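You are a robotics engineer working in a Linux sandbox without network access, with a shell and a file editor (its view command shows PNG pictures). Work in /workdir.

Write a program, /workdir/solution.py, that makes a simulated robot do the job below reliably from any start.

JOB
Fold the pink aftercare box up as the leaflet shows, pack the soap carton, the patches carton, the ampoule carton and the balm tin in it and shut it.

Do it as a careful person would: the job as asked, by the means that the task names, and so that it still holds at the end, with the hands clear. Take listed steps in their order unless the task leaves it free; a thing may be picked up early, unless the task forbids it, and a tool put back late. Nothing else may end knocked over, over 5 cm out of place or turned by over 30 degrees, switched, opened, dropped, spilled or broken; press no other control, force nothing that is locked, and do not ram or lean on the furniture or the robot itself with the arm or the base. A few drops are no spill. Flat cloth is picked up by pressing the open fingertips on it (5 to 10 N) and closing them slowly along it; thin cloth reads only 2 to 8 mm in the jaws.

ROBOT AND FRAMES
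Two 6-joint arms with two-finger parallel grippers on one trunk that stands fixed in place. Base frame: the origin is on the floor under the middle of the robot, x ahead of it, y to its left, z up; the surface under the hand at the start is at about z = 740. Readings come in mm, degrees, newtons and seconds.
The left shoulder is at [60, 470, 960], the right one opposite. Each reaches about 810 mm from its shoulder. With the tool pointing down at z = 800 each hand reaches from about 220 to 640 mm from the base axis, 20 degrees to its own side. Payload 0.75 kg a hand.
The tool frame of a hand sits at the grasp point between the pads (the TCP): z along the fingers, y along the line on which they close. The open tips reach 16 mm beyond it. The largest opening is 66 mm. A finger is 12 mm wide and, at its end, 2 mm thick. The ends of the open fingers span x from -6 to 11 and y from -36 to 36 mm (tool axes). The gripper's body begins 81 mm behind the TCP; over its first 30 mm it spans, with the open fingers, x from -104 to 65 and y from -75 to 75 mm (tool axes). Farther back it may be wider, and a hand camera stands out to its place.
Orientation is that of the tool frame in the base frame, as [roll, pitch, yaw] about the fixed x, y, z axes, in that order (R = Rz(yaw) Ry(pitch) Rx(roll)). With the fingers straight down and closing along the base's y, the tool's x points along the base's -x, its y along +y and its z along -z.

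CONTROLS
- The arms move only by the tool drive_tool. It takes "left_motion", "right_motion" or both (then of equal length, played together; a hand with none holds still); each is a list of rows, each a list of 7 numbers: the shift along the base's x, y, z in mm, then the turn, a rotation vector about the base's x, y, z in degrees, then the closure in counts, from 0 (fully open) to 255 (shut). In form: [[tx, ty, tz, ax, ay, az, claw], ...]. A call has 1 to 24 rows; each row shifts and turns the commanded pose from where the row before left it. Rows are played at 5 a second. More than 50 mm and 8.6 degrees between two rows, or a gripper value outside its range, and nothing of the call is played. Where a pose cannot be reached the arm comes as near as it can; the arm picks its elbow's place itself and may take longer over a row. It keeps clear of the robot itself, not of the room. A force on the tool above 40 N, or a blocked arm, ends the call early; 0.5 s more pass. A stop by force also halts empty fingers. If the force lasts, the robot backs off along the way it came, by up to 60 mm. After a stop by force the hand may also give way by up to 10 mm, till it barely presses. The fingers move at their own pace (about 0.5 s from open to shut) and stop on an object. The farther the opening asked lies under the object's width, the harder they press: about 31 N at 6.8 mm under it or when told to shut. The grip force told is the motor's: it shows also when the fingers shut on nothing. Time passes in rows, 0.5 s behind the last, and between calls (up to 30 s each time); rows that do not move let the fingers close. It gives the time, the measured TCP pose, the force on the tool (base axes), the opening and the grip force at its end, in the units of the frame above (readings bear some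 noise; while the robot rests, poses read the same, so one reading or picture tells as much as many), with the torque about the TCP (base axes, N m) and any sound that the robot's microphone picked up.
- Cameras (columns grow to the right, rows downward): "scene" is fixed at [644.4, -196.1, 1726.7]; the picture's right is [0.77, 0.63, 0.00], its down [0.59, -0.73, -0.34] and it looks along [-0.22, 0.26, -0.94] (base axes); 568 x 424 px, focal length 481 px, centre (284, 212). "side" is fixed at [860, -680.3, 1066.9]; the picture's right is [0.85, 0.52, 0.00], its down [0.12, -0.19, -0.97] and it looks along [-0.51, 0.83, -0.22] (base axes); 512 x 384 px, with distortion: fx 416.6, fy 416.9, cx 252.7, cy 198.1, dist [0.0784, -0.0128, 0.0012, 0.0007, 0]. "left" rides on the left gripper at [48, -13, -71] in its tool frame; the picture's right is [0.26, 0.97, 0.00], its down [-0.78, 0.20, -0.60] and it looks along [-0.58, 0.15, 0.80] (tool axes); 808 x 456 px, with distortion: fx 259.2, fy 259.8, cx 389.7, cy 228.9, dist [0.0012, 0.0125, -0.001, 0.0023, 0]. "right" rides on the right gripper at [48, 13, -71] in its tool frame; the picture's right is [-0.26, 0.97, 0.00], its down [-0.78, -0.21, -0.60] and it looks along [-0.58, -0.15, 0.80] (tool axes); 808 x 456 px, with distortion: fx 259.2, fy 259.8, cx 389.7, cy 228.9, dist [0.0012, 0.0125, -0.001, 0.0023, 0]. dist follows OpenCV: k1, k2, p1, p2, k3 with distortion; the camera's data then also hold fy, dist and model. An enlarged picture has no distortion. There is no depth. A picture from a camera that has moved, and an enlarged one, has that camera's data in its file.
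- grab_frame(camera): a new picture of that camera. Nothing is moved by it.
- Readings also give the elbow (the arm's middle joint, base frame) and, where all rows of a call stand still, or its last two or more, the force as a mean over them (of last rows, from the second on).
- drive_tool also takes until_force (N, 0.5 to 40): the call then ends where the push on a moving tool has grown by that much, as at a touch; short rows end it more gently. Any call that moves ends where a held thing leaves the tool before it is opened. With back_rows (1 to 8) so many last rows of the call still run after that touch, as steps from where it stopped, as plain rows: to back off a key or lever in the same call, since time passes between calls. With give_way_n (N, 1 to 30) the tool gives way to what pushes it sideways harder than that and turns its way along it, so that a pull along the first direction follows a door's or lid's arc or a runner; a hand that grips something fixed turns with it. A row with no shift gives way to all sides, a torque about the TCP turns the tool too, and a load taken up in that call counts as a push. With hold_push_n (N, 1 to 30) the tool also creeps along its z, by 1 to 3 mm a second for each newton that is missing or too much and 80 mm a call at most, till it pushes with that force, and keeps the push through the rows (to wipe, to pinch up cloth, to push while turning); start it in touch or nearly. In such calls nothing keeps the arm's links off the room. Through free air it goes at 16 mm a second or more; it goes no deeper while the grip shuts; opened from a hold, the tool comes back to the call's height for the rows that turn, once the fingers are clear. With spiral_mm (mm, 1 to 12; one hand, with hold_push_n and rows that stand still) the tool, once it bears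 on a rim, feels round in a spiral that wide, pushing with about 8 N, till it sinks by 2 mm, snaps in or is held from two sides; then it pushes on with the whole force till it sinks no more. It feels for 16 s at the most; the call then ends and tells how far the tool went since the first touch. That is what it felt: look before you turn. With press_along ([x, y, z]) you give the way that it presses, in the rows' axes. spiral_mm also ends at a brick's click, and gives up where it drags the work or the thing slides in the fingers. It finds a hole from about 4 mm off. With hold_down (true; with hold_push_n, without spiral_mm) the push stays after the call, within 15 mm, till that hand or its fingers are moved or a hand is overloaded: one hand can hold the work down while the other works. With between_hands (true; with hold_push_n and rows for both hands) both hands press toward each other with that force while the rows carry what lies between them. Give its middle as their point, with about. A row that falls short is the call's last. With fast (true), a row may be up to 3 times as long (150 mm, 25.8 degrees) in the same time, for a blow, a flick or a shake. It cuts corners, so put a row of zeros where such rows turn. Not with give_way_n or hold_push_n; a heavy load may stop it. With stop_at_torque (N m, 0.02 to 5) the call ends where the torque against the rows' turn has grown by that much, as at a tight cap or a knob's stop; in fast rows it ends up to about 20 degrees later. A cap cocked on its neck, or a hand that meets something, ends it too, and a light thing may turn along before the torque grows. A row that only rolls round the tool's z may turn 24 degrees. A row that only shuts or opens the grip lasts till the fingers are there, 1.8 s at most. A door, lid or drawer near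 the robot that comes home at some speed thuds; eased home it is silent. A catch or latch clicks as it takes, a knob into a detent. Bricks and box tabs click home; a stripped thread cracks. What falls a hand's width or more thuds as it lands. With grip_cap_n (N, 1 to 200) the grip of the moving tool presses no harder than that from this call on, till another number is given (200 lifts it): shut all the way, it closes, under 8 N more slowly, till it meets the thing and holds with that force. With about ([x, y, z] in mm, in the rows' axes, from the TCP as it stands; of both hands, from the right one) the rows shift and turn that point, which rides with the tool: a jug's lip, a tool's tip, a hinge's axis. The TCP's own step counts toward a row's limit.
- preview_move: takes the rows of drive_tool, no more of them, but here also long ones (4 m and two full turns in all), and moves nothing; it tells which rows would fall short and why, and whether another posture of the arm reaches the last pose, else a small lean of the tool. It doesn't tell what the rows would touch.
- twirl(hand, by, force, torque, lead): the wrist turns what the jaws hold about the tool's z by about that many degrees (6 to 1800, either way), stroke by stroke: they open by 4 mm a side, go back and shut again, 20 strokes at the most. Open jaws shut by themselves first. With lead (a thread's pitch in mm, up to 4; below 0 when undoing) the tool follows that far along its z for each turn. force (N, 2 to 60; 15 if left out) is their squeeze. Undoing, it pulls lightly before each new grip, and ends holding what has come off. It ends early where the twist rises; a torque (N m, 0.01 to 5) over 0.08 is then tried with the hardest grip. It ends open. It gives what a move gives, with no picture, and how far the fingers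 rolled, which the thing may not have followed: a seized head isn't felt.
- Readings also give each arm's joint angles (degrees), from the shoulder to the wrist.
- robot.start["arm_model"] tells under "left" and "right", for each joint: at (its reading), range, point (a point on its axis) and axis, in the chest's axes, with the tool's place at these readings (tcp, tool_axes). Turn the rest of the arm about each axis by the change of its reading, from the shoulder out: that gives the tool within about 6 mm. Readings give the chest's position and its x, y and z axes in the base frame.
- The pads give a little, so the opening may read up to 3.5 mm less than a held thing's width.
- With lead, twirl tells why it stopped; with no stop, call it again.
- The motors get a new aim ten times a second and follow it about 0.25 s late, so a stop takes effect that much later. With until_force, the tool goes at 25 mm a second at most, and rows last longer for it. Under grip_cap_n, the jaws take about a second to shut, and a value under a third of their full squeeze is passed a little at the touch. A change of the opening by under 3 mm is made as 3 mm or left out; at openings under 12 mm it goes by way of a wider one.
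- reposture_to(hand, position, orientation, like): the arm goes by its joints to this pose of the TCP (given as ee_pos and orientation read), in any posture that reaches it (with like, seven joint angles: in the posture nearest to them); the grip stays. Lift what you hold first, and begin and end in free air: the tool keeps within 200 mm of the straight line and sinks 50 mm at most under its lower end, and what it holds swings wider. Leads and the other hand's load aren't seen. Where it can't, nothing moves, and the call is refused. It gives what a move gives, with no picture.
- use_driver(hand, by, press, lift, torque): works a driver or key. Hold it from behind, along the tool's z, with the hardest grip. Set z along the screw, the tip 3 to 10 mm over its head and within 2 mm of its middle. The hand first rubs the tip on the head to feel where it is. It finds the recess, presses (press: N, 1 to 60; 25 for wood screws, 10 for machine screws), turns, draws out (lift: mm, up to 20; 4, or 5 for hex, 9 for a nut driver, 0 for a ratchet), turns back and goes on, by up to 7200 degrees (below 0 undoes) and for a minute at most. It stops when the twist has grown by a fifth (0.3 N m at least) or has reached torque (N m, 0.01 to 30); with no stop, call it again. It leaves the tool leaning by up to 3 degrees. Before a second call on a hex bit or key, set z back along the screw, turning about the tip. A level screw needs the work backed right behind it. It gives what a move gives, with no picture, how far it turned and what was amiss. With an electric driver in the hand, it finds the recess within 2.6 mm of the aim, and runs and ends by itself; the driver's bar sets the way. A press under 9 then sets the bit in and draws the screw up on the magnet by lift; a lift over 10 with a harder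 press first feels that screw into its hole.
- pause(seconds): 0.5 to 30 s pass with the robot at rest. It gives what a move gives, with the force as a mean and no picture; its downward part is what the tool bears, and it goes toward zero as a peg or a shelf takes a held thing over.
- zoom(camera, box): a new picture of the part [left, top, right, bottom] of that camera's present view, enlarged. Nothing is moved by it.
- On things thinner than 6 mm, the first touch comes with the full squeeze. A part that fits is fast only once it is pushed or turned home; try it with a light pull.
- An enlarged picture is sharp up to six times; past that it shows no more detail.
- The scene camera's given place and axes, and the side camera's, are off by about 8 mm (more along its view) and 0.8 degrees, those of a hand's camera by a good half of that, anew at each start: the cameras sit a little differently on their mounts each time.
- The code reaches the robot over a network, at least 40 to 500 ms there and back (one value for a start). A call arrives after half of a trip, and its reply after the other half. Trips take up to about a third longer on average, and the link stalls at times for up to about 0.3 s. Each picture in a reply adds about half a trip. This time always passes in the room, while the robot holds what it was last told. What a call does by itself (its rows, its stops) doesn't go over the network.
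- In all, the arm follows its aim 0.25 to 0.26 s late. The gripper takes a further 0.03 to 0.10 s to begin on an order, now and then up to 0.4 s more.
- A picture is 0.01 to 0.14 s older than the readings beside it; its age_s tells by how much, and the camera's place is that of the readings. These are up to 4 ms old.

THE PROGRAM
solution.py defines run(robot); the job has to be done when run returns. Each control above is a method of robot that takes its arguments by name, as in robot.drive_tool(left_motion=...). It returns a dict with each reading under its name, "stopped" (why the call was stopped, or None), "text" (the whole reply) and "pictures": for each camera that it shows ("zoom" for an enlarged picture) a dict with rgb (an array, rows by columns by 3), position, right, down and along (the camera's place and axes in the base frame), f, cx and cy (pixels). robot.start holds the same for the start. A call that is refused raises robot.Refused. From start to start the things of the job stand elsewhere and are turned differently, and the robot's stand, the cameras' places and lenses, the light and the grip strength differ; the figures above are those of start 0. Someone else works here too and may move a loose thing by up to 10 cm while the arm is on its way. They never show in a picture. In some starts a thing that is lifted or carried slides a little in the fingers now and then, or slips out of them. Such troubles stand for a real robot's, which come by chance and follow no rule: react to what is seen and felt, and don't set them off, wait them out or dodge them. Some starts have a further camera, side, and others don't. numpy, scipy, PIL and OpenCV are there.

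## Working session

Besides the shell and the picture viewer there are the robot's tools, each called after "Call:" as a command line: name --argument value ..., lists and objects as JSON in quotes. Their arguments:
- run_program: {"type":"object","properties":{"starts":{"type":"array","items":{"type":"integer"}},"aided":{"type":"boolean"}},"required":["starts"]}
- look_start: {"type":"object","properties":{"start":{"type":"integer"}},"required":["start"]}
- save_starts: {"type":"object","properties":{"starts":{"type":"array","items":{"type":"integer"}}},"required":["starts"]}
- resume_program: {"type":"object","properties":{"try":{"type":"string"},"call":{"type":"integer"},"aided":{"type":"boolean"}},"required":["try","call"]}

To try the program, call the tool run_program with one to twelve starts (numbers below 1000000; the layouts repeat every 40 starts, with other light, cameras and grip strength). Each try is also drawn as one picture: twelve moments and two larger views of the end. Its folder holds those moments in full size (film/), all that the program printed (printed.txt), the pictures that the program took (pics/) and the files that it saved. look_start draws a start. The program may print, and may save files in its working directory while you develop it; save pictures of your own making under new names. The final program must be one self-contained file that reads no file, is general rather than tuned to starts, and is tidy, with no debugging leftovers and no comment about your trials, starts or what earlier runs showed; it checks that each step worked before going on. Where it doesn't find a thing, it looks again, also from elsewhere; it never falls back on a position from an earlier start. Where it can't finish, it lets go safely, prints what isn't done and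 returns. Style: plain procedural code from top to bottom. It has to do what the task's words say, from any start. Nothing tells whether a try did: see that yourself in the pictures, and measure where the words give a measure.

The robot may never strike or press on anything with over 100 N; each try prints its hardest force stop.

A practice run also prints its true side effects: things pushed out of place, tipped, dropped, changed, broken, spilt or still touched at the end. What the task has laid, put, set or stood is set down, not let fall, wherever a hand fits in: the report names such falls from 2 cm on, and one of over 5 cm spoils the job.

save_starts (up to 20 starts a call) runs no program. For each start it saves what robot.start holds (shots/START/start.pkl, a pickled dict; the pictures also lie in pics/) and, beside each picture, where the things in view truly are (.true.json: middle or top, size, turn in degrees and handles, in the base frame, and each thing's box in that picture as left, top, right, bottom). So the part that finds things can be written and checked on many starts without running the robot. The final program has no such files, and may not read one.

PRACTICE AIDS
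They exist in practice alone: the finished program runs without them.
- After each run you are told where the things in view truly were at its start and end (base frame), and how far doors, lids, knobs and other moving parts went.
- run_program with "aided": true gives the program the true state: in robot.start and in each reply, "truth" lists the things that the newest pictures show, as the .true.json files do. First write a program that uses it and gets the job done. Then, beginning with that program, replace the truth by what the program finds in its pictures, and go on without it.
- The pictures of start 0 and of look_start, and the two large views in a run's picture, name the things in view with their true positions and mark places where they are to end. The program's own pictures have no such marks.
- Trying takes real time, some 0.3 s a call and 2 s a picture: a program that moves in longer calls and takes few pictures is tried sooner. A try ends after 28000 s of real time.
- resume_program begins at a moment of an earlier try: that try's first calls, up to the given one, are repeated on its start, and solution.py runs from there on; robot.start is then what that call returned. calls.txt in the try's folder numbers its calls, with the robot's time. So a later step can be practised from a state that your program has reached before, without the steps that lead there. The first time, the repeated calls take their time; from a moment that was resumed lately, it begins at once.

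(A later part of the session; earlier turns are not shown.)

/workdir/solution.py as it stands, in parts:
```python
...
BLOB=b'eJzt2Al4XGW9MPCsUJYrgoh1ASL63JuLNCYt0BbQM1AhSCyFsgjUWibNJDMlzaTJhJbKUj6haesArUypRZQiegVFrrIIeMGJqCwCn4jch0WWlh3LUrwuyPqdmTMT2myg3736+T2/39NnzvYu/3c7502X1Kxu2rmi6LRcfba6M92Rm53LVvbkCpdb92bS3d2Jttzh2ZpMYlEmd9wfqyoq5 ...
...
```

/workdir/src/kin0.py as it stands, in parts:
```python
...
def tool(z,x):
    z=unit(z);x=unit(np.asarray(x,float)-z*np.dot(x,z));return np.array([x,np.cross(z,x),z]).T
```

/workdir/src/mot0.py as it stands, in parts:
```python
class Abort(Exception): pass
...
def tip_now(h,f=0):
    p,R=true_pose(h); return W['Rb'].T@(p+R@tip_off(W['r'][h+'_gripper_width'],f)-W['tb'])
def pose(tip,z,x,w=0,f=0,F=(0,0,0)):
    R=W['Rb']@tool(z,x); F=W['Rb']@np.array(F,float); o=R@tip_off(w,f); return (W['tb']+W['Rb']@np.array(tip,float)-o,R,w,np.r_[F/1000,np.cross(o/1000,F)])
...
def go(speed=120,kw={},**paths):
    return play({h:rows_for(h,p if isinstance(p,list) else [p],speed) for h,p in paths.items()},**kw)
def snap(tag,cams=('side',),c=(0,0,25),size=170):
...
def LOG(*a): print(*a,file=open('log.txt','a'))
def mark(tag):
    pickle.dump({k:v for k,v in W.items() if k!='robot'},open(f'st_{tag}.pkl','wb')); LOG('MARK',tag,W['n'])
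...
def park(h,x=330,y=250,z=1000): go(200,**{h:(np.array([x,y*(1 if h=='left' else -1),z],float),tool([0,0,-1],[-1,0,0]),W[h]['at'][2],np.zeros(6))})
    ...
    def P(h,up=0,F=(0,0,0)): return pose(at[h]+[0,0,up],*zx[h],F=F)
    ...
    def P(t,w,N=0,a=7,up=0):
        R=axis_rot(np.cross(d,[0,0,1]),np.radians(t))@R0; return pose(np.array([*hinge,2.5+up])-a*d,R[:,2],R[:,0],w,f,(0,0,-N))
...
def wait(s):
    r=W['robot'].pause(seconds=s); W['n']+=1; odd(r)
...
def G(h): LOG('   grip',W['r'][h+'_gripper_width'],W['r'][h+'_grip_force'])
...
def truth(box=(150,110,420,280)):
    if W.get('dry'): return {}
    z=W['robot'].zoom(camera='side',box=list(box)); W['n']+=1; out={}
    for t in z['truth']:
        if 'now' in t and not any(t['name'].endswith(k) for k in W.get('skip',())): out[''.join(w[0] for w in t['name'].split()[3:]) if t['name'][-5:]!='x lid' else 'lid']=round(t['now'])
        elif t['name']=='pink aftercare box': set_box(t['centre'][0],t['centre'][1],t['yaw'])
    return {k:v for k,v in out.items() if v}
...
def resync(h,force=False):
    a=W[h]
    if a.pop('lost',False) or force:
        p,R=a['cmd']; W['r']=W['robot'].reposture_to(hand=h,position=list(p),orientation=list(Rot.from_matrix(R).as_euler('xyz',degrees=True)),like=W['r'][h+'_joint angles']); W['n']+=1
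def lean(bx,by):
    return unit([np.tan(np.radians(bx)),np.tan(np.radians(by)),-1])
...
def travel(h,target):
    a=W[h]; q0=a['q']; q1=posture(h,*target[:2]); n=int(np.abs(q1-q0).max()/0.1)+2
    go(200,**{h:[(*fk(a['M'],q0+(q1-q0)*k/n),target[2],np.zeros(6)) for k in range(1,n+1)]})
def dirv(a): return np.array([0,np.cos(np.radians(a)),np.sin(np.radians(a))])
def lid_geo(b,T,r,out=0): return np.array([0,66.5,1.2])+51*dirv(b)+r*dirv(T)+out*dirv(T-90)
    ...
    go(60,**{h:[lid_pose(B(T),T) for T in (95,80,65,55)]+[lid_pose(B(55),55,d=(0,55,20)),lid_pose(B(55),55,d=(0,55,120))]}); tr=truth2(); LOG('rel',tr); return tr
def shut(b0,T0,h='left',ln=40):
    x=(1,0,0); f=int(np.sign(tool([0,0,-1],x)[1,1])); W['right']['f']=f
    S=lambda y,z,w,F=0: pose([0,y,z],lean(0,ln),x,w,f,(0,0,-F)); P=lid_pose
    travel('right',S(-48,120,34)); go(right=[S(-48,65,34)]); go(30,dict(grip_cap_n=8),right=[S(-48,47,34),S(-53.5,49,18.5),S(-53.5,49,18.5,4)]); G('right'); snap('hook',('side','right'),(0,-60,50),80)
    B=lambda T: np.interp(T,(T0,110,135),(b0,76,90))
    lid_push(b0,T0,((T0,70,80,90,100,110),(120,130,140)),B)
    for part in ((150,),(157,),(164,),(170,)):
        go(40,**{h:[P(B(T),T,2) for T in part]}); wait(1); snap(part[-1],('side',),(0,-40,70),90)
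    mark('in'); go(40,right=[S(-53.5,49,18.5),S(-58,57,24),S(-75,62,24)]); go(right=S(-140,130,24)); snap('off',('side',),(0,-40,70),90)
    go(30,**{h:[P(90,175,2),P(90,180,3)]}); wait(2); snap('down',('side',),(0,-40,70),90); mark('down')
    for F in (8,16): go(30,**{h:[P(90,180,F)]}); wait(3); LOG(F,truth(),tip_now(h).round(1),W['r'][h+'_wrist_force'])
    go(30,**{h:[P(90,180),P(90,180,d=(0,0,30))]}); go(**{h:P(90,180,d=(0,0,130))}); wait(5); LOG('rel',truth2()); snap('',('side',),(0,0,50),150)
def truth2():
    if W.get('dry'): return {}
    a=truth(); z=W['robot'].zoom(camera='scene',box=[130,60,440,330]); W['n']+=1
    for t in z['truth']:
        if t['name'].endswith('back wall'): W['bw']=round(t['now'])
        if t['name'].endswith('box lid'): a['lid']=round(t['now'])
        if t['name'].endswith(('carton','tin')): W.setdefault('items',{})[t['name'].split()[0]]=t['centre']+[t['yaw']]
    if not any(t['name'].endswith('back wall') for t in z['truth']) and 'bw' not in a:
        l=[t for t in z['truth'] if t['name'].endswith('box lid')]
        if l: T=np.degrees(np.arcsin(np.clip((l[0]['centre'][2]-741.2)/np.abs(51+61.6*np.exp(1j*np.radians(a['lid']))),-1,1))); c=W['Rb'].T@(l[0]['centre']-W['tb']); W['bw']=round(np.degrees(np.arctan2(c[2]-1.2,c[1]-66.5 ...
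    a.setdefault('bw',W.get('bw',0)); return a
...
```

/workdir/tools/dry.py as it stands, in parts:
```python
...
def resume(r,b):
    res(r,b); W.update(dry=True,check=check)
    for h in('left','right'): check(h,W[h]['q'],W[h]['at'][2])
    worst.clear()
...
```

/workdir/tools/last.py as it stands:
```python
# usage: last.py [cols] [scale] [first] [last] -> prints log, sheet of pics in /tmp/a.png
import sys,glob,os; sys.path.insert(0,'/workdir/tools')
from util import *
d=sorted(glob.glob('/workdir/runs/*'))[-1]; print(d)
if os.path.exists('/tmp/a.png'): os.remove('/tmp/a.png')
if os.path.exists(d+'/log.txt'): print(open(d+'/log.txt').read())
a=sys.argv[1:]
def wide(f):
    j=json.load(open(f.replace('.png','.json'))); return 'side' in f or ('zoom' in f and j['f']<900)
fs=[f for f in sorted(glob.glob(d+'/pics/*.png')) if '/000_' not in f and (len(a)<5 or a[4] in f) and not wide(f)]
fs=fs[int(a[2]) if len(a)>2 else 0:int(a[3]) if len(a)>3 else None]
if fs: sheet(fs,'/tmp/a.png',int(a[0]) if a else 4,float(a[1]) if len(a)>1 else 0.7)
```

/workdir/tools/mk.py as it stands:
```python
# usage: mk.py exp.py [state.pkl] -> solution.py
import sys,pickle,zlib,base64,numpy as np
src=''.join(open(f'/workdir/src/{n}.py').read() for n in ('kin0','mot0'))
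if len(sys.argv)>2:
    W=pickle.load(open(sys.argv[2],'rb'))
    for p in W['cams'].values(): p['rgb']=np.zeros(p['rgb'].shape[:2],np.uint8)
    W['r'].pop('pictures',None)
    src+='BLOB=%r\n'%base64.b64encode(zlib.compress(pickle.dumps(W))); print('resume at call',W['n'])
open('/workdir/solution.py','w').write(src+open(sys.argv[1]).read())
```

View /tmp/b.png

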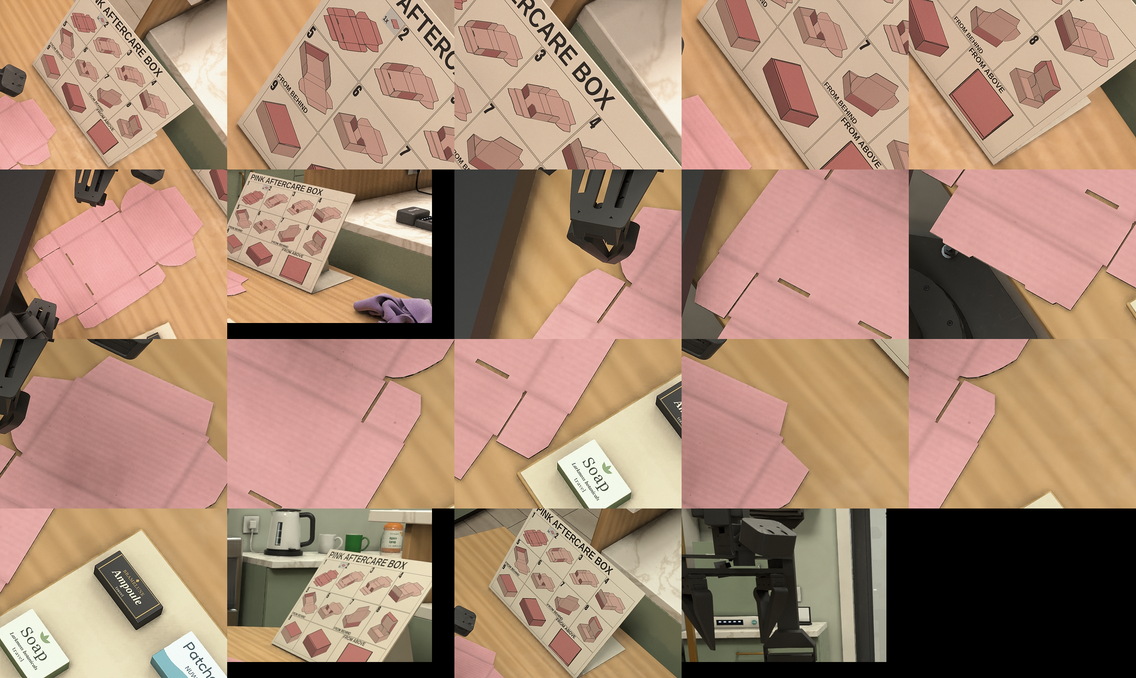

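```bash
cd /workdir && for r in 038 039 040 041; do echo == $r $(grep -c "def odd" runs/${r}_start5/solution.py); done; cat runs/040_start5/log.txt | cut -c1-230; tail -n 14 runs/040_start5/solution.py | cut -c1-250 | grep -v BLOB; grep -h TEXT runs/*/log.txt | cut -c1-90 | sed 's/TEXT [0-9]*//' | sort | uniq -c | sort -rn | head
```

```text
== 038 0
== 039 0
== 040 0
== 041 1
cap12 {'iw': 121, 'fw': 90, 'wt': 57, 'ls': 88, 'rs': 88, 'rbe': -6} [  5.6 -57.   13.1] 9.2 11.8 [-51.8  51.2   2.9] [0.1, 2.2, 27.1]
touch {'iw': 119, 'fw': 90, 'wt': 61, 'ls': 88, 'rs': 88, 'bw': -1, 'rbe': -6} [  5.6 -57.9  12.8] 8.6 11.1 [-71.  -61.1  55.2] [-1.5, 1.1, 7.9]
MARK ridge 357
5 {'iw': 116, 'fw': 90, 'wt': 63, 'ls': 88, 'rs': 88, 'bw': -1, 'rbe': -6} [  5.5 -58.   12.7] 8.6 12.1 [-70.8 -62.1  55.2] [-1.9, 3.4, 15.0]
10 {'fw': 90, 'iw': 112, 'wt': 68, 'ls': 88, 'rs': 88, 'bw': -1, 'rbe': -6} [  5.6 -57.8  12.2] 8.6 12.1 [-70.7 -61.   54.7] [0.9, 0.1, 15.0]
 364 {'box': [372.0, 102.0, 742.0, -31.0, 0], 'fw': 90, 'iw': 112, 'wt': 68, 'rfe': 90, 'ls': 88, 'rs': 88, 'bw': -1, 'rbe': -6} ('l', [-70.7, -61.0, 54.7], [0.9, 0.1, 15.0]) ('r', [5.6, -57.8, 12.2], [-4.1, -6.5, 13.2])
15 {'fw': 90, 'iw': 100, 'wt': 80, 'ls': 89, 'rs': 89, 'rbe': -6} [  5.6 -57.7  10.7] 8.9 12.9 [-70.9 -60.2  53.3] [1.6, 0.1, 18.4]
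20 {'fw': 90, 'iw': 100, 'wt': 80, 'ls': 89, 'rs': 89, 'rbe': -6} [  5.6 -57.7  10.6] 8.9 12.1 [-70.9 -60.2  53.3] [2.1, -1.3, 22.0]
25 {'fw': 90, 'iw': 99, 'wt': 82, 'ls': 89, 'rs': 89, 'rbe': -6} [  5.6 -57.7  10.6] 8.9 12.7 [-71.  -60.1  53.2] [1.7, 0.0, 25.4]
 374 {'box': [372.0, 102.0, 742.0, -31.0, 0], 'fw': 90, 'iw': 99, 'wt': 82, 'rfe': 90, 'ls': 89, 'rs': 89, 'rbe': -6} ('l', [-71.0, -60.1, 53.2], [1.7, 0.0, 25.4]) ('r', [5.6, -57.7, 10.6], [-3.1, -4.6, 10.2])
up {'fw': 90, 'iw': 97, 'wt': 84, 'rs': 89, 'ls': 89, 'rbe': -6} [  5.4 -57.8  10.2] 8.9 12.8 [-112.1   29.6  130.6] [3.2, -4.6, -1.6]
rel {'wt': 82, 'iw': 97, 'fw': 90, 'rs': 89, 'ls': 89, 'rbe': -6} [374. 103.]
 382 {'box': [374.0, 103.0, 742.0, -31.0, 0], 'wt': 82, 'iw': 97, 'fw': 90, 'rfe': 90, 'rs': 89, 'ls': 89, 'rbe': -6} ('l', [-113.9, 27.8, 131.1], [2.6, -5.3, -2.8]) ('r', [7.1, -43.5, 80.6], [6.5, 11.5, -1.5])
MARK rolled 382
    go(30,**{h:[P(90,270,2,0,40,(15,0)),P(90,270,8,0,40,(15,70))]}); resync(h); LOG('rel',truth(),W['tb'][:2]); snap('',('side',h),C,130)
def main(robot):
    def P(z,down=0,b=2,w=9,y=-58.5): return pose([8,y,z],lean(0,b),x,w,f,(0,0,-down))
    def L(tag): LOG(tag,truth(),tip_now(h,f).round(1),W['r'][h+'_gripper_width'],W['r'][h+'_grip_force'],tip_now('left').round(1),W['r']['left_wrist_force'])
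    def Q(z,F=0,y=-62.5): return pose([-68,y,z],lean(21,-10),(0,-1,0),0,0,(0,0,-F))
    go(30,dict(grip_cap_n=12),**{h:[P(12,6)]*6}); L('cap12')
    unpin('left'); go(left=[pose([-110,30,110],lean(21,-10),(0,-1,0)),Q(90),Q(68)]); go(25,left=[Q(56)]); L('touch'); mark('ridge')
    for F in (5,10,15,20,25):
        go(30,left=[Q(54,F)]*2); wait(1); L(F)
        if F==10: snap('',('side',),C,110)
    snap('',('side',),C,110); wait(2); go(left=[Q(56),Q(90),pose([-110,30,130],lean(21,-10),(0,-1,0))]); L('up'); go(30,**{h:[P(14,0)]}); W[h]['claw']=0
    go(30,**{h:[P(16,w=40,y=-43),P(86,b=8,w=40,y=-43)]}); resync(h); LOG('rel',truth(),W['tb'][:2]); snap('',('side',h),C,130); mark('rolled')
      7    ['stops so far: 6']
      2    ['stopped in row 1 (left hand): the held thing left the tool; the commanded pos
      1    ['stops so far: 6', 'stopped in row 4 (left hand): the arm was blocked (hand on
      1    ['stops so far: 5']
      1    ['stops so far: 5', 'stopped in row 4 (left hand): the arm was blocked (hand on
      1    ['stops so far: 4']
      1    ['stops so far: 4', 'stopped in row 4 (left hand): the arm was blocked (hand on
      1    ['stops so far: 3']
      1    ['stops so far: 3', 'stopped in row 3 (left hand): the arm was blocked (hand on
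      1    ['stops so far: 2']
```

```bash
cd /workdir && cat > exp/e6.py <<'E'
def main(robot):
    resume(robot,BLOB); W['skip']=(); P=lid_pose; h='left'
    go(30,left=[P(90,180,6)]); LOG(truth())
    Q=lambda x,z,F=0: pose([x,-63,z],lean(-10,32),(0,-1,0),0,0,(0,0,-F)); W['right']['f']=0
    travel('right',Q(55,130)); go(right=Q(55,70)); go(25,right=Q(55,57))
    for F in (10,20,28,34):
        go(30,right=[Q(55,56,F)]*2); wait(1); LOG(F,truth(),tip_now('right').round(1),W['r']['right_wrist_force'])
    snap('',('side',),(0,-40,50),100)
    go(30,right=Q(55,60)); go(right=Q(55,130)); park('right'); LOG(truth())
    for F in (15,25,32): go(30,left=[P(90,180,F)]); wait(4); LOG(F,truth(),tip_now(h).round(1),W['r'][h+'_wrist_force'])
    wait(30); wait(30)
    for z in (0,3,6,10,15,25): go(20,left=P(90,180,d=(0,0,z))); wait(2); LOG(z,truth2(),tip_now(h).round(1))
    go(left=P(90,180,d=(0,0,130))); wait(3); LOG(truth2())
E
python tools/mk.py exp/e6.py runs/050_start5/st_down.pkl && python tools/dry.py | cut -c1-300
```

```text
resume at call 718
{}   call 722 {'hands': 24}
10 20 28 34    call 733 {'hands': 24}
{} 15 25 32 0 3 6 10 15 25 {} 
```

Call:
resume_program --try "050_start5" --call 718 --aided true

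```text
start 5: the program ran to its end; ended at 1301 s after 16 calls; force stops 1, the hardest at 45 N; side effects: care box lid is still touched; picture: runs/051_start5/film.png
truly, at the start (base frame, mm): pink aftercare box middle [338.0, 89.0, 741.0], turned -21.0 degrees; soap carton middle [477.0, -87.0, 758.0], turned -48.0 degrees; pink aftercare box inside top [339.0, 91.0, 743.0], turned -21.0 degrees; patches carton middle [626.0, -88.0, 757.0], turned -48.0 degrees; ampoule carton middle [559.0, -13.0, 757.0], turned -48.0 degrees; balm tin middle [544.0, -161.0, 757.0], turned -48.0 degrees; pink aftercare box back wall middle [371.0, 176.0, 741.0], turned to -0.0 degrees (shut 90.0, open 0.0); pink aftercare box front wall middle [306.0, 3.0, 741.0], turned to -0.0 degrees (shut 90.0, open 0.0); pink aftercare box left side middle [233.0, 129.0, 741.0], turned to -0.0 degrees (shut 90.0, open 0.0); pink aftercare box right side middle [443.0, 50.0, 741.0], turned to -0.0 degrees (shut 90.0, open 0.0); pink aftercare box left back ear middle [266.0, 215.0, 741.0], turned to 0.0 degrees (shut 90.0, open 0.0); pink aftercare box wall top middle [295.0, -24.0, 741.0], turned to -0.0 degrees (shut 90.0, open 0.0); pink aftercare box right back ear middle [475.0, 136.0, 741.0], turned to 0.0 degrees (shut 90.0, open 0.0); pink aftercare box left front ear middle [201.0, 42.0, 741.0], turned to -0.0 degrees (shut 90.0, open 0.0); pink aftercare box right front ear middle [410.0, -37.0, 741.0], turned to -0.0 degrees (shut 90.0, open 0.0); pink aftercare box inner wall middle [285.0, -51.0, 741.0], turned to -0.0 degrees (shut 90.0, open 0.0)
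truly, at the end (base frame, mm): pink aftercare box middle [361.0, 84.0, 741.0], turned -42.0 degrees; soap carton middle [347.0, 133.0, 753.0], turned -42.0 degrees; pink aftercare box inside top [362.0, 85.0, 743.0], turned -42.0 degrees; patches carton middle [410.0, 89.0, 752.0], turned -46.0 degrees; ampoule carton middle [374.0, 48.0, 752.0], turned -41.0 degrees; balm tin middle [320.0, 92.0, 752.0], turned -42.0 degrees; pink aftercare box lid middle [365.0, 88.0, 789.0], turned to 92.8 degrees (shut 90.0, open 0.0); pink aftercare box wall top middle [319.0, 37.0, 793.0], turned to 81.0 degrees (shut 90.0, open 0.0); pink aftercare box lid flap middle [325.0, 43.0, 765.0], turned to 91.7 degrees (shut 90.0, open 0.0); pink aftercare box inner wall middle [321.0, 40.0, 768.0], turned to 98.1 degrees (shut 90.0, open 0.0); pink aftercare box front wall middle [316.0, 35.0, 767.0], turned to 89.5 degrees (shut 90.0, open 0.0); pink aftercare box right lid wing middle [424.0, 31.0, 770.0], turned to 90.9 degrees (shut 90.0, open 0.0); pink aftercare box right side middle [425.0, 26.0, 767.0], turned to 89.6 degrees (shut 90.0, open 0.0); pink aftercare box left lid wing middle [302.0, 142.0, 770.0], turned to 88.0 degrees (shut 90.0, open 0.0); pink aftercare box back wall middle [406.0, 133.0, 767.0], turned to 90.3 degrees (shut 90.0, open 0.0); pink aftercare box left side middle [297.0, 142.0, 767.0], turned to 89.6 degrees (shut 90.0, open 0.0)
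truly, parts that move: pink aftercare box back wall turns from 90 (shut) to 0 (open) degrees: -0 at the start, -0 to 90.5 on the way, 90.3 at the end; pink aftercare box front wall turns from 90 (shut) to 0 (open) degrees: -0 at the start, -0 to 90.3 on the way, 89.5 at the end; pink aftercare box left side turns from 90 (shut) to 0 (open) degrees: -0 at the start, -0 to 89.6 on the way, 89.6 at the end; pink aftercare box right side turns from 90 (shut) to 0 (open) degrees: -0 at the start, -0 to 89.6 on the way, 89.6 at the end; pink aftercare box left back ear turns from 90 (shut) to 0 (open) degrees: 0 at the start, 0 to 90 on the way, 90 at the end; pink aftercare box wall top turns from 90 (shut) to 0 (open) degrees: -0 at the start, -0 to 81.1 on the way, 81 at the end; pink aftercare box right back ear turns from 90 (shut) to 0 (open) degrees: 0 at the start, 0 to 83.5 on the way, 83.5 at the end; pink aftercare box left front ear turns from 90 (shut) to 0 (open) degrees: -0 at the start, -0 to -0 on the way, -0 at the end
force stop
```

```bash
cd /workdir && cat runs/051_start5/log.txt | cut -c1-260
```

```text
{'lid': 92, 'wt': 81, 'lf': 92, 'iw': 98, 'fw': 90, 'llw': 88, 'bw': 90, 'rlw': 91, 'ls': 90, 'rs': 90}
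10 {'lid': 93, 'wt': 81, 'lf': 92, 'iw': 98, 'fw': 90, 'rlw': 91, 'rs': 90, 'llw': 88, 'bw': 90, 'ls': 90} [ 55.1 -62.4  55.6] [-0.3, -0.2, 16.3]
20 {'lid': 93, 'wt': 81, 'lf': 92, 'iw': 98, 'fw': 90, 'rlw': 91, 'rs': 90, 'llw': 88, 'bw': 90, 'ls': 90} [ 55.2 -62.6  55.5] [0.8, 1.7, 25.1]
28 {'lid': 93, 'wt': 81, 'lf': 92, 'iw': 98, 'fw': 90, 'rlw': 91, 'rs': 90, 'llw': 88, 'bw': 90, 'ls': 90} [ 55.3 -62.7  55.5] [1.5, 1.5, 33.6]
  TEXT 734 ['stops so far: 1, the hardest at 45 N', 'stopped in row 4 (right hand): the force on the tool passed its limit at 45 N (the readings are from after the']
STOP 734 stopped in row 4 (right hand): the force on the tool passed its limit at 45 N (t
force stop
```

```bash
cd /workdir
python - <<'E'
s=open('src/mot0.py').read()
i=s.index('def shut('); j=s.index('def truth2')
s=s[:i]+'''def corner(T,b=90,F=0,d=(0,0,0)):
    x=(-1,0,0); f=-int(np.sign(tool([0,0,-1],x)[1,1])); W['left']['f']=f; ln=np.interp(T,(137,160,180),(46,29,14)); r=np.interp(T,(95,135),(85,55))
    p=lid_geo(b,T,r,2.5+max(0,(123-r)*np.tan(np.radians(115-ln-T)))*(T<100)); w=min(66,(68.5-lid_geo(90,max(T,137),55,2.5)[1])/np.cos(np.radians(ln)))
    return pose(p+d,lean(0,-ln),x,w,f,F*dirv(T+90))
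def tuck(T,ph,out=0,r=30,F=0):
    z=lean(0,30); p=lid_geo(90,T,123.2)+r*dirv(T+ph)+(1.2+out)*dirv(T+ph-90); n=dirv(T+ph+90); e=dirv(30); k=np.clip((n@e)/0.3,-1,1)
    return pose(p-5*e*k,z,(0,-1,0),24,0,F*n)
def shut(b0,T0,ph,h='left',ln=35):
    x=(1,0,0); f=int(np.sign(tool([0,0,-1],x)[1,1])); W['right']['f']=0
    S=lambda y,z: pose([0,y,z],lean(0,30),(0,-1,0),24); P=corner; C=(0,0,70)
    travel('right',S(-95,100)); go(right=[S(-90,34)]); go(30,right=S(-73,34))
    B=lambda T: np.interp(T,(T0,110,130),(b0,78,90)); back=45*dirv(max(T0,35)-15)
    travel(h,P(T0,b0,d=back+(0,15,110))); go(**{h:[P(T0,b0,d=back+(0,15,-5)),P(T0,b0,d=8*dirv(T0-90))]})
    for part in ((T0,60,70,80,90,100),(110,120,130,137,143)):
        go(50,**{h:[P(T,B(T),1.5) for T in part if T>=T0]}); wait(1); snap(part[-1],('side',),C,150)
    mark('corner'); go(right=[S(-115,50),tuck(143,ph,30,70),tuck(143,ph,20)]); snap('over',('side',),C,150)
    go(40,right=[tuck(143,ph)]+[tuck(143,p,F=(p-50)/12) for p in np.linspace(ph,100,5)]); snap('bent',('side',),C,150)
    go(40,left=[P(T,F=2) for T in (148,153,158)],right=[tuck(T,p,F=5) for T,p in((148,104),(153,108),(158,109))]); snap('158',('side',),C,150)
    go(40,left=[P(T,F=2) for T in (162,166)],right=[tuck(T,p,r=r,F=5) for T,p,r in((162,106,28),(166,102,22))]); snap('166',('side',),C,150)
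    go(60,right=[tuck(166,102,15,22),tuck(166,102,50,0)]); snap('off',('side',),C,150); mark('in')
    go(30,left=[P(T,F=3) for T in (170,175,180)]+[P(181,F=8)]); wait(4); snap('down',('side',),C,150); mark('down')
    go(30,**{h:[P(180),P(180,d=(0,5,30))]}); go(**{h:P(180,d=(0,5,130))}); LOG('rel',truth2()); wait(10); snap('',('side',),C,150)
def reflap(b,T,lf,to,h='left'):
    P=lambda F,w,out=0: pose(lid_geo(b,T,123.2)+(24+out)*dirv(F),-dirv(F),(-1,0,0),w)
    travel(h,P(T+lf,30,70)); go(60,**{h:P(T+lf,30)}); W[h]['claw']=255; go(30,dict(grip_cap_n=15),**{h:[P(T+lf,3)]*4}); G(h)
    go(60,**{h:[P(T+a,3) for a in np.linspace(lf,to,6)]}); LOG('bent',truth2()); wait(5); LOG('bent',truth2())
    go(60,**{h:[P(T+a,3) for a in np.linspace(to,to+20,3)]}); W[h]['claw']=0; go(60,**{h:[P(T+to+20,30)]*5+[P(T+to+20,30,60)]}); resync(h); LOG('rel',truth2())
'''+s[j:]
open('src/mot0.py','w').write(s)
E
cat > exp/e6.py <<'E'
def main(robot):
    resume(robot,BLOB); park('right')
    tr=truth2(); reflap(tr.get('bw',31),tr.get('bw',31)+tr.get('lid',14),84,30); mark('reflap')
    tr=truth2(); shut(tr.get('bw',33),tr.get('bw',33)+tr.get('lid',14),tr.get('lf',55)); park('right'); wait(20); LOG(truth2()); mark('shut')
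E
python tools/mk.py exp/e6.py runs/049_start5/st_carried.pkl && python tools/dry.py | cut -c1-300
```

```text
resume at call 680
bent bent rel   call 690 {'rplat': 18}
  call 692 {'lreach': 4}
  call 693 {'lreach': 8, 'llim': 7}
100 143   call 698 {'rplat': 15}
over bent 158 166 off down rel  {} 
```

Call:
resume_program --try "049_start5" --call 680 --aided true

```text
start 5: the program ran to its end; ended at 1331 s after 52 calls; force stops 0; side effects: none; picture: runs/052_start5/film.png
truly, at the start (base frame, mm): pink aftercare box middle [338.0, 89.0, 741.0], turned -21.0 degrees; soap carton middle [477.0, -87.0, 758.0], turned -48.0 degrees; pink aftercare box inside top [339.0, 91.0, 743.0], turned -21.0 degrees; patches carton middle [626.0, -88.0, 757.0], turned -48.0 degrees; ampoule carton middle [559.0, -13.0, 757.0], turned -48.0 degrees; balm tin middle [544.0, -161.0, 757.0], turned -48.0 degrees; pink aftercare box back wall middle [371.0, 176.0, 741.0], turned to -0.0 degrees (shut 90.0, open 0.0); pink aftercare box front wall middle [306.0, 3.0, 741.0], turned to -0.0 degrees (shut 90.0, open 0.0); pink aftercare box left side middle [233.0, 129.0, 741.0], turned to -0.0 degrees (shut 90.0, open 0.0); pink aftercare box right side middle [443.0, 50.0, 741.0], turned to -0.0 degrees (shut 90.0, open 0.0); pink aftercare box left back ear middle [266.0, 215.0, 741.0], turned to 0.0 degrees (shut 90.0, open 0.0); pink aftercare box wall top middle [295.0, -24.0, 741.0], turned to -0.0 degrees (shut 90.0, open 0.0); pink aftercare box right back ear middle [475.0, 136.0, 741.0], turned to 0.0 degrees (shut 90.0, open 0.0); pink aftercare box left front ear middle [201.0, 42.0, 741.0], turned to -0.0 degrees (shut 90.0, open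 0.0); pink aftercare box right front ear middle [410.0, -37.0, 741.0], turned to -0.0 degrees (shut 90.0, open 0.0); pink aftercare box inner wall middle [285.0, -51.0, 741.0], turned to -0.0 degrees (shut 90.0, open 0.0)
truly, at the end (base frame, mm): pink aftercare box middle [366.0, 88.0, 741.0], turned -44.0 degrees; soap carton middle [353.0, 137.0, 753.0], turned -44.0 degrees; pink aftercare box inside top [367.0, 89.0, 743.0], turned -44.0 degrees; patches carton middle [415.0, 91.0, 752.0], turned -48.0 degrees; ampoule carton middle [378.0, 52.0, 752.0], turned -43.0 degrees; balm tin middle [325.0, 97.0, 752.0], turned -43.0 degrees; pink aftercare box lid flap middle [412.0, 135.0, 909.0], turned to 67.2 degrees (shut 90.0, open 0.0); pink aftercare box lid middle [431.0, 154.0, 842.0], turned to 45.3 degrees (shut 90.0, open 0.0); pink aftercare box right lid wing middle [476.0, 83.0, 843.0], turned to 90.9 degrees (shut 90.0, open 0.0); pink aftercare box left lid wing middle [358.0, 198.0, 843.0], turned to 87.1 degrees (shut 90.0, open 0.0); pink aftercare box back wall middle [424.0, 147.0, 761.0], turned to 50.7 degrees (shut 90.0, open 0.0); pink aftercare box left back ear middle [370.0, 175.0, 768.0], turned to 86.2 degrees (shut 90.0, open 0.0); pink aftercare box right back ear middle [454.0, 94.0, 768.0], turned to 86.2 degrees (shut 90.0, open 0.0); pink aftercare box wall top middle [322.0, 42.0, 793.0], turned to 81.1 degrees (shut 90.0, open 0.0); pink aftercare box left side middle [304.0, 149.0, 767.0], turned to 88.8 degrees (shut 90.0, open 0.0); pink aftercare box right side middle [429.0, 27.0, 767.0], turned to 88.8 degrees (shut 90.0, open 0.0)
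truly, parts that move: pink aftercare box back wall turns from 90 (shut) to 0 (open) degrees: -0 at the start, -0 to 90.5 on the way, 50.7 at the end; pink aftercare box front wall turns from 90 (shut) to 0 (open) degrees: -0 at the start, -0 to 89.5 on the way, 89.5 at the end; pink aftercare box left side turns from 90 (shut) to 0 (open) degrees: -0 at the start, -0 to 88.8 on the way, 88.8 at the end; pink aftercare box right side turns from 90 (shut) to 0 (open) degrees: -0 at the start, -0 to 88.9 on the way, 88.8 at the end; pink aftercare box left back ear turns from 90 (shut) to 0 (open) degrees: 0 at the start, 0 to 90.1 on the way, 86.2 at the end; pink aftercare box wall top turns from 90 (shut) to 0 (open) degrees: -0 at the start, -0 to 81.1 on the way, 81.1 at the end; pink aftercare box right back ear turns from 90 (shut) to 0 (open) degrees: 0 at the start, 0 to 90 on the way, 86.2 at the end; pink aftercare box left front ear turns from 90 (shut) to 0 (open) degrees: -0 at the start, -0 to -0 on the way, -0 at the end
```

```bash
cd /workdir && python tools/last.py 5 0.75 | sed "s/'wt': 81, //; s/'fw': 90, //; s/'iw': 98, //; s/'rfe': 90, //" | cut -c1-240
```

```text
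/workdir/runs/052_start5
   grip 2.3 14.7
bent {'lf': 31, 'lid': 12, 'rlw': 91, 'llw': 87, 'bw': 33}
bent {'lf': 31, 'lid': 12, 'rlw': 91, 'llw': 87, 'bw': 33}
rel {'lf': 55, 'lid': 14, 'rlw': 91, 'llw': 87, 'bw': 32}
MARK reflap 696
100 706 {'box': [366.0, 90.0, 741.0, -44.0, 0], 'lid': 25, 'lf': 56, 'rlw': 91, 'bw': 76, 'llw': 87, 'rbe': 88} ('l', [0.5, 68.4, 130.7], [10.0, -2.6, -3.8]) ('r', [-1.9, -72.5, 30.7], [-2.5, -6.2, 1.3])
143 709 {'box': [366.0, 89.0, 741.0, -44.0, 0], 'lid': 48, 'bw': 90, 'rbe': 90, 'lbe': 90, 'lf': 56, 'rlw': 91} ('l', [1.6, 24.4, 92.6], [7.2, -2.1, 2.7]) ('r', [-1.8, -72.5, 30.7], [-1.9, -5.6, 2.6])
MARK corner 709
over 711 {'box': [366.0, 89.0, 741.0, -44.0, 0], 'lf': 56, 'lid': 48, 'bw': 90, 'rbe': 90, 'lbe': 90, 'rlw': 91, 'llw': 87, 'rs': 89, 'ls': 89} ('l', [1.6, 24.1, 92.4], [7.3, -2.1, 1.8]) ('r', [-0.9, -63.9, 136.5], [-3.5, -7.0, -0.1])
bent 713 {'box': [366.0, 89.0, 741.0, -44.0, 0], 'lf': 106, 'lid': 49, 'bw': 90, 'rbe': 90, 'lbe': 90, 'rlw': 91, 'llw': 87} ('l', [1.6, 24.4, 92.1], [7.3, -2.3, 2.3]) ('r', [-1.0, -47.4, 97.4], [-3.8, -7.3, 2.1])
158 715 {'box': [366.0, 89.0, 741.0, -44.0, 0], 'lf': 113, 'lid': 60, 'bw': 90, 'rbe': 90, 'lbe': 90, 'rlw': 91} ('l', [1.6, 16.2, 82.7], [5.3, -1.9, 4.0]) ('r', [2.1, -50.6, 65.9], [-0.1, 0.2, 2.1])
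166 717 {'box': [366.0, 89.0, 741.0, -44.0, 0], 'lf': 110, 'lid': 66, 'bw': 90, 'rbe': 90, 'lbe': 90, 'rlw': 91} ('l', [1.6, 13.4, 76.5], [4.3, -1.2, 6.9]) ('r', [3.4, -54.0, 58.5], [0.6, 1.6, 1.4])
off 719 {'box': [366.0, 89.0, 741.0, -44.0, 0], 'lid': 66, 'lf': 74, 'bw': 90, 'rbe': 90, 'lbe': 90, 'rlw': 91, 'llw': 87} ('l', [1.7, 13.3, 76.4], [3.5, -1.2, 6.9]) ('r', [-1.1, -107.8, 78.8], [3.0, 6.7, -2.3])
MARK in 719
down 722 {'box': [366.0, 89.0, 741.0, -44.0, 0], 'lid': 78, 'bw': 89, 'lf': 68, 'rbe': 90, 'lbe': 90, 'rlw': 91, 'llw': 87} ('l', [2.6, 13.3, 64.4], [-2.4, 3.7, 27.1]) ('r', [-0.8, -108.7, 78.8], [3.5, 7.2, -2.9])
MARK down 722
rel {'lf': 67, 'lid': 45, 'rlw': 91, 'llw': 87, 'bw': 51}
 728 {'box': [366.0, 88.0, 741.0, -44.0, 0], 'lf': 67, 'lid': 45, 'rlw': 91, 'llw': 87, 'ls': 89, 'rs': 89} ('l', [-1.1, 16.3, 186.2], [-0.2, 0.1, -4.0]) ('r', [-1.5, -109.4, 78.8], [3.5, 6.4, -2.8])
{'lf': 67, 'lid': 45, 'rlw': 91, 'llw': 87, 'bw': 51}
MARK shut 732
```

View /tmp/a.png

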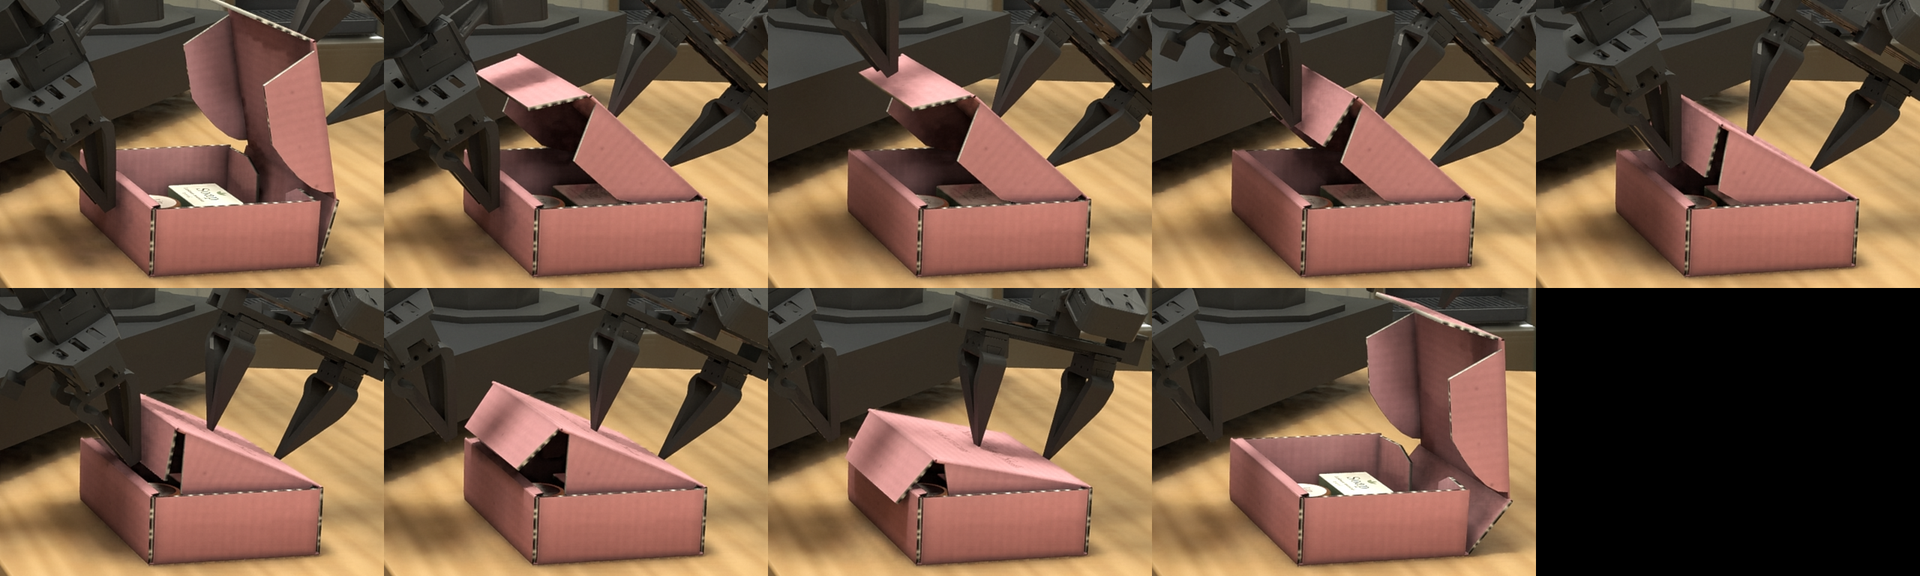

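```bash
cd /workdir && python - <<'E'
s=open('src/mot0.py').read()
s=s.replace("ln=np.interp(T,(137,160,180),(46,29,14)); r=np.interp(T,(95,135),(85,55))","ln=np.interp(T,(100,143,160,180),(46,51,41,28)); r=np.interp(T,(95,135),(85,48))")
s=s.replace("lid_geo(90,max(T,137),55,2.5)","lid_geo(90,max(T,137),48,2.5)")
s=s.replace("go(40,left=[P(T,F=2) for T in (148,153,158)]","go(40,left=[P(T,F=3.5) for T in (150,156,161)]").replace("go(40,left=[P(T,F=2) for T in (162,166)]","go(40,left=[P(T,F=4.5) for T in (165,169)]")
s=s.replace("go(30,left=[P(T,F=3) for T in (170,175,180)]+[P(181,F=8)])","go(30,left=[P(T,F=5) for T in (172,176,180)]+[P(182,F=12)])")
open('src/mot0.py','w').write(s)
E
cat > exp/e6.py <<'E'
def main(robot):
    resume(robot,BLOB)
    tr=truth2(); shut(tr.get('bw',33),tr.get('bw',33)+tr.get('lid',14),tr.get('lf',55)); park('right'); wait(30); LOG(truth2()); wait(30); LOG(truth2()); mark('shut')
E
python tools/mk.py exp/e6.py runs/052_start5/st_reflap.pkl && python tools/dry.py | cut -c1-300
```

```text
resume at call 696
  call 698 {'rplat': 19}
  call 700 {'lreach': -6, 'llim': 6}
  call 701 {'lreach': -1, 'llim': 2}
100 143   call 706 {'rplat': 14}
over bent 158 166 off down rel  {} {} 
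```

```bash
cd /workdir && sed -i 's/ln=np.interp(T,(100,143,160,180),(46,51,41,28))/ln=np.interp(T,(50,100,143,160,180),(40,46,51,41,28))/' src/mot0.py && python - <<'E'
s=open('/workdir/src/mot0.py').read()
s=s.replace("B=lambda T: np.interp(T,(T0,110,130),(b0,78,90)); back=45*dirv(max(T0,35)-15)\n    travel(h,P(T0,b0,d=back+(0,15,110))); go(**{h:[P(T0,b0,d=back+(0,15,-5)),","B=lambda T: np.interp(T,(T0,110,130),(b0,78,90)); back=np.array([0,32,0])\n    travel(h,P(T0,b0,d=back+(0,0,100))); go(**{h:[P(T0,b0,d=back+(0,0,5)),")
open('/workdir/src/mot0.py','w').write(s)
E
python tools/mk.py exp/e6.py runs/052_start5/st_reflap.pkl && python tools/dry.py | cut -c1-300
```

```text
resume at call 696
  call 698 {'rplat': 19}
  call 700 {'lreach': 13}
  call 701 {'llim': 10}
100 143   call 706 {'rplat': 14}
over bent 158 166 off down rel  {} {} 
```

Call:
resume_program --try "052_start5" --call 696 --aided true

```text
start 5: the program ran to its end; ended at 1371 s after 39 calls; force stops 0; side effects: none; picture: runs/053_start5/film.png
truly, at the start (base frame, mm): pink aftercare box middle [338.0, 89.0, 741.0], turned -21.0 degrees; soap carton middle [477.0, -87.0, 758.0], turned -48.0 degrees; pink aftercare box inside top [339.0, 91.0, 743.0], turned -21.0 degrees; patches carton middle [626.0, -88.0, 757.0], turned -48.0 degrees; ampoule carton middle [559.0, -13.0, 757.0], turned -48.0 degrees; balm tin middle [544.0, -161.0, 757.0], turned -48.0 degrees; pink aftercare box back wall middle [371.0, 176.0, 741.0], turned to -0.0 degrees (shut 90.0, open 0.0); pink aftercare box front wall middle [306.0, 3.0, 741.0], turned to -0.0 degrees (shut 90.0, open 0.0); pink aftercare box left side middle [233.0, 129.0, 741.0], turned to -0.0 degrees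 (shut 90.0, open 0.0); pink aftercare box right side middle [443.0, 50.0, 741.0], turned to -0.0 degrees (shut 90.0, open 0.0); pink aftercare box left back ear middle [266.0, 215.0, 741.0], turned to 0.0 degrees (shut 90.0, open 0.0); pink aftercare box wall top middle [295.0, -24.0, 741.0], turned to -0.0 degrees (shut 90.0, open 0.0); pink aftercare box right back ear middle [475.0, 136.0, 741.0], turned to 0.0 degrees (shut 90.0, open 0.0); pink aftercare box left front ear middle [201.0, 42.0, 741.0], turned to -0.0 degrees (shut 90.0, open 0.0); pink aftercare box right front ear middle [410.0, -37.0, 741.0], turned to -0.0 degrees (shut 90.0, open 0.0); pink aftercare box inner wall middle [285.0, -51.0, 741.0], turned to -0.0 degrees (shut 90.0, open 0.0)
truly, at the end (base frame, mm): pink aftercare box middle [361.0, 86.0, 741.0], turned -45.0 degrees; soap carton middle [349.0, 136.0, 753.0], turned -45.0 degrees; pink aftercare box inside top [362.0, 87.0, 743.0], turned -45.0 degrees; patches carton middle [410.0, 89.0, 752.0], turned -49.0 degrees; ampoule carton middle [373.0, 50.0, 752.0], turned -44.0 degrees; balm tin middle [320.0, 96.0, 752.0], turned -44.0 degrees; pink aftercare box lid middle [366.0, 91.0, 793.0], turned to 92.3 degrees (shut 90.0, open 0.0); pink aftercare box back wall middle [409.0, 134.0, 767.0], turned to 87.5 degrees (shut 90.0, open 0.0); pink aftercare box right back ear middle [447.0, 90.0, 767.0], turned to 89.4 degrees (shut 90.0, open 0.0); pink aftercare box left back ear middle [365.0, 172.0, 767.0], turned to 89.4 degrees (shut 90.0, open 0.0); pink aftercare box right lid wing middle [422.0, 31.0, 774.0], turned to 90.9 degrees (shut 90.0, open 0.0); pink aftercare box wall top middle [316.0, 41.0, 793.0], turned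 to 81.1 degrees (shut 90.0, open 0.0); pink aftercare box left lid wing middle [305.0, 147.0, 774.0], turned to 87.9 degrees (shut 90.0, open 0.0); pink aftercare box right side middle [423.0, 25.0, 767.0], turned to 89.6 degrees (shut 90.0, open 0.0); pink aftercare box left side middle [300.0, 147.0, 767.0], turned to 89.6 degrees (shut 90.0, open 0.0); pink aftercare box lid flap middle [322.0, 47.0, 772.0], turned to 87.4 degrees (shut 90.0, open 0.0)
truly, parts that move: pink aftercare box back wall turns from 90 (shut) to 0 (open) degrees: -0 at the start, -0 to 90.5 on the way, 87.5 at the end; pink aftercare box front wall turns from 90 (shut) to 0 (open) degrees: -0 at the start, -0 to 89.5 on the way, 89.5 at the end; pink aftercare box left side turns from 90 (shut) to 0 (open) degrees: -0 at the start, -0 to 89.6 on the way, 89.6 at the end; pink aftercare box right side turns from 90 (shut) to 0 (open) degrees: -0 at the start, -0 to 89.6 on the way, 89.6 at the end; pink aftercare box left back ear turns from 90 (shut) to 0 (open) degrees: 0 at the start, 0 to 90.1 on the way, 89.4 at the end; pink aftercare box wall top turns from 90 (shut) to 0 (open) degrees: -0 at the start, -0 to 81.1 on the way, 81.1 at the end; pink aftercare box right back ear turns from 90 (shut) to 0 (open) degrees: 0 at the start, 0 to 90 on the way, 89.4 at the end; pink aftercare box left front ear turns from 90 (shut) to 0 (open) degrees: -0 at the start, -0 to -0 on the way, -0 at the end
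```

```bash
cd /workdir
python tools/last.py 5 0.6 | sed "s/'wt': 81, //; s/'fw': 90, //; s/'iw': 98, //; s/'rfe': 90, //" | cut -c1-200
```

```text
/workdir/runs/053_start5
100 706 {'box': [366.0, 89.0, 741.0, -44.0, 0], 'lid': 25, 'lf': 56, 'rlw': 91, 'llw': 87, 'bw': 76, 'rbe': 88} ('l', [0.9, 68.5, 129.0], [9.2, -3.7, -2.2]) ('r', [-2.6, -72.9, 30.9], [-3.2, -5.6, 1.7
143 709 {'box': [365.0, 89.0, 741.0, -44.0, 0], 'bw': 90, 'lid': 50, 'rbe': 90, 'lbe': 90, 'lf': 56, 'rlw': 91} ('l', [1.1, 30.1, 85.1], [-6.2, 5.6, 5.5]) ('r', [-2.4, -73.2, 30.4], [-3.2, -7.4, 2.6])
MARK corner 709
over 711 {'box': [365.0, 89.0, 741.0, -44.0, 0], 'lf': 56, 'bw': 90, 'lid': 50, 'rbe': 90, 'lbe': 90, 'rlw': 91, 'llw': 87, 'rs': 89, 'ls': 89} ('l', [1.3, 30.0, 84.7], [-5.6, 4.6, 4.0]) ('r', [-0.1, 
bent 713 {'box': [365.0, 89.0, 741.0, -44.0, 0], 'lf': 107, 'bw': 90, 'lid': 53, 'rbe': 90, 'lbe': 90, 'rlw': 91, 'rfe': 90} ('l', [1.2, 30.1, 82.4], [-5.2, 4.3, 2.7]) ('r', [0.2, -48.3, 95.5], [-4.6,
158 715 {'box': [365.0, 89.0, 741.0, -44.0, 0], 'lf': 118, 'bw': 90, 'lid': 67, 'rbe': 90, 'lbe': 90, 'rlw': 91} ('l', [1.6, 23.5, 71.5], [8.0, -3.3, 0.8]) ('r', [3.6, -51.0, 66.1], [-1.2, -0.4, 2.0])
166 717 {'box': [365.0, 89.0, 741.0, -44.0, 0], 'lf': 116, 'bw': 90, 'lid': 75, 'rbe': 90, 'lbe': 90, 'rlw': 91} ('l', [1.3, 20.9, 64.8], [7.7, -4.1, 0.0]) ('r', [2.4, -55.1, 57.1], [0.6, 1.5, 1.5])
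off 719 {'box': [363.0, 88.0, 741.0, -44.0, 0], 'bw': 89, 'lid': 77, 'rbe': 90, 'lf': 97, 'lbe': 90, 'rlw': 91, 'rfe': 90} ('l', [0.7, 20.3, 63.9], [6.8, -3.3, -0.6]) ('r', [-0.9, -109.5, 77.6], [3.2,
MARK in 719
down 722 {'box': [363.0, 88.0, 741.0, -44.0, 0], 'bw': 90, 'lid': 93, 'rbe': 90, 'lbe': 90, 'lf': 88, 'rlw': 91, 'rfe': 90} ('l', [-0.2, 18.0, 49.9], [4.7, -4.9, 12.8]) ('r', [-0.7, -109.7, 77.4], [2.
MARK down 722
rel {'lf': 87, 'lid': 92, 'rlw': 91, 'llw': 88, 'bw': 88}
 728 {'box': [361.0, 86.0, 741.0, -45.0, 0], 'lf': 87, 'lid': 92, 'rlw': 91, 'rs': 90, 'llw': 88, 'ls': 90} ('l', [0.9, 26.6, 184.1], [-0.7, 0.5, -3.2]) ('r', [2.6, -105.5, 77.5], [2.3, 7.1, -2.3])
{'lid': 92, 'bw': 88, 'rlw': 91, 'llw': 88, 'lf': 87}
{'lid': 92, 'bw': 88, 'rlw': 91, 'llw': 88, 'lf': 87}
MARK shut 735
```

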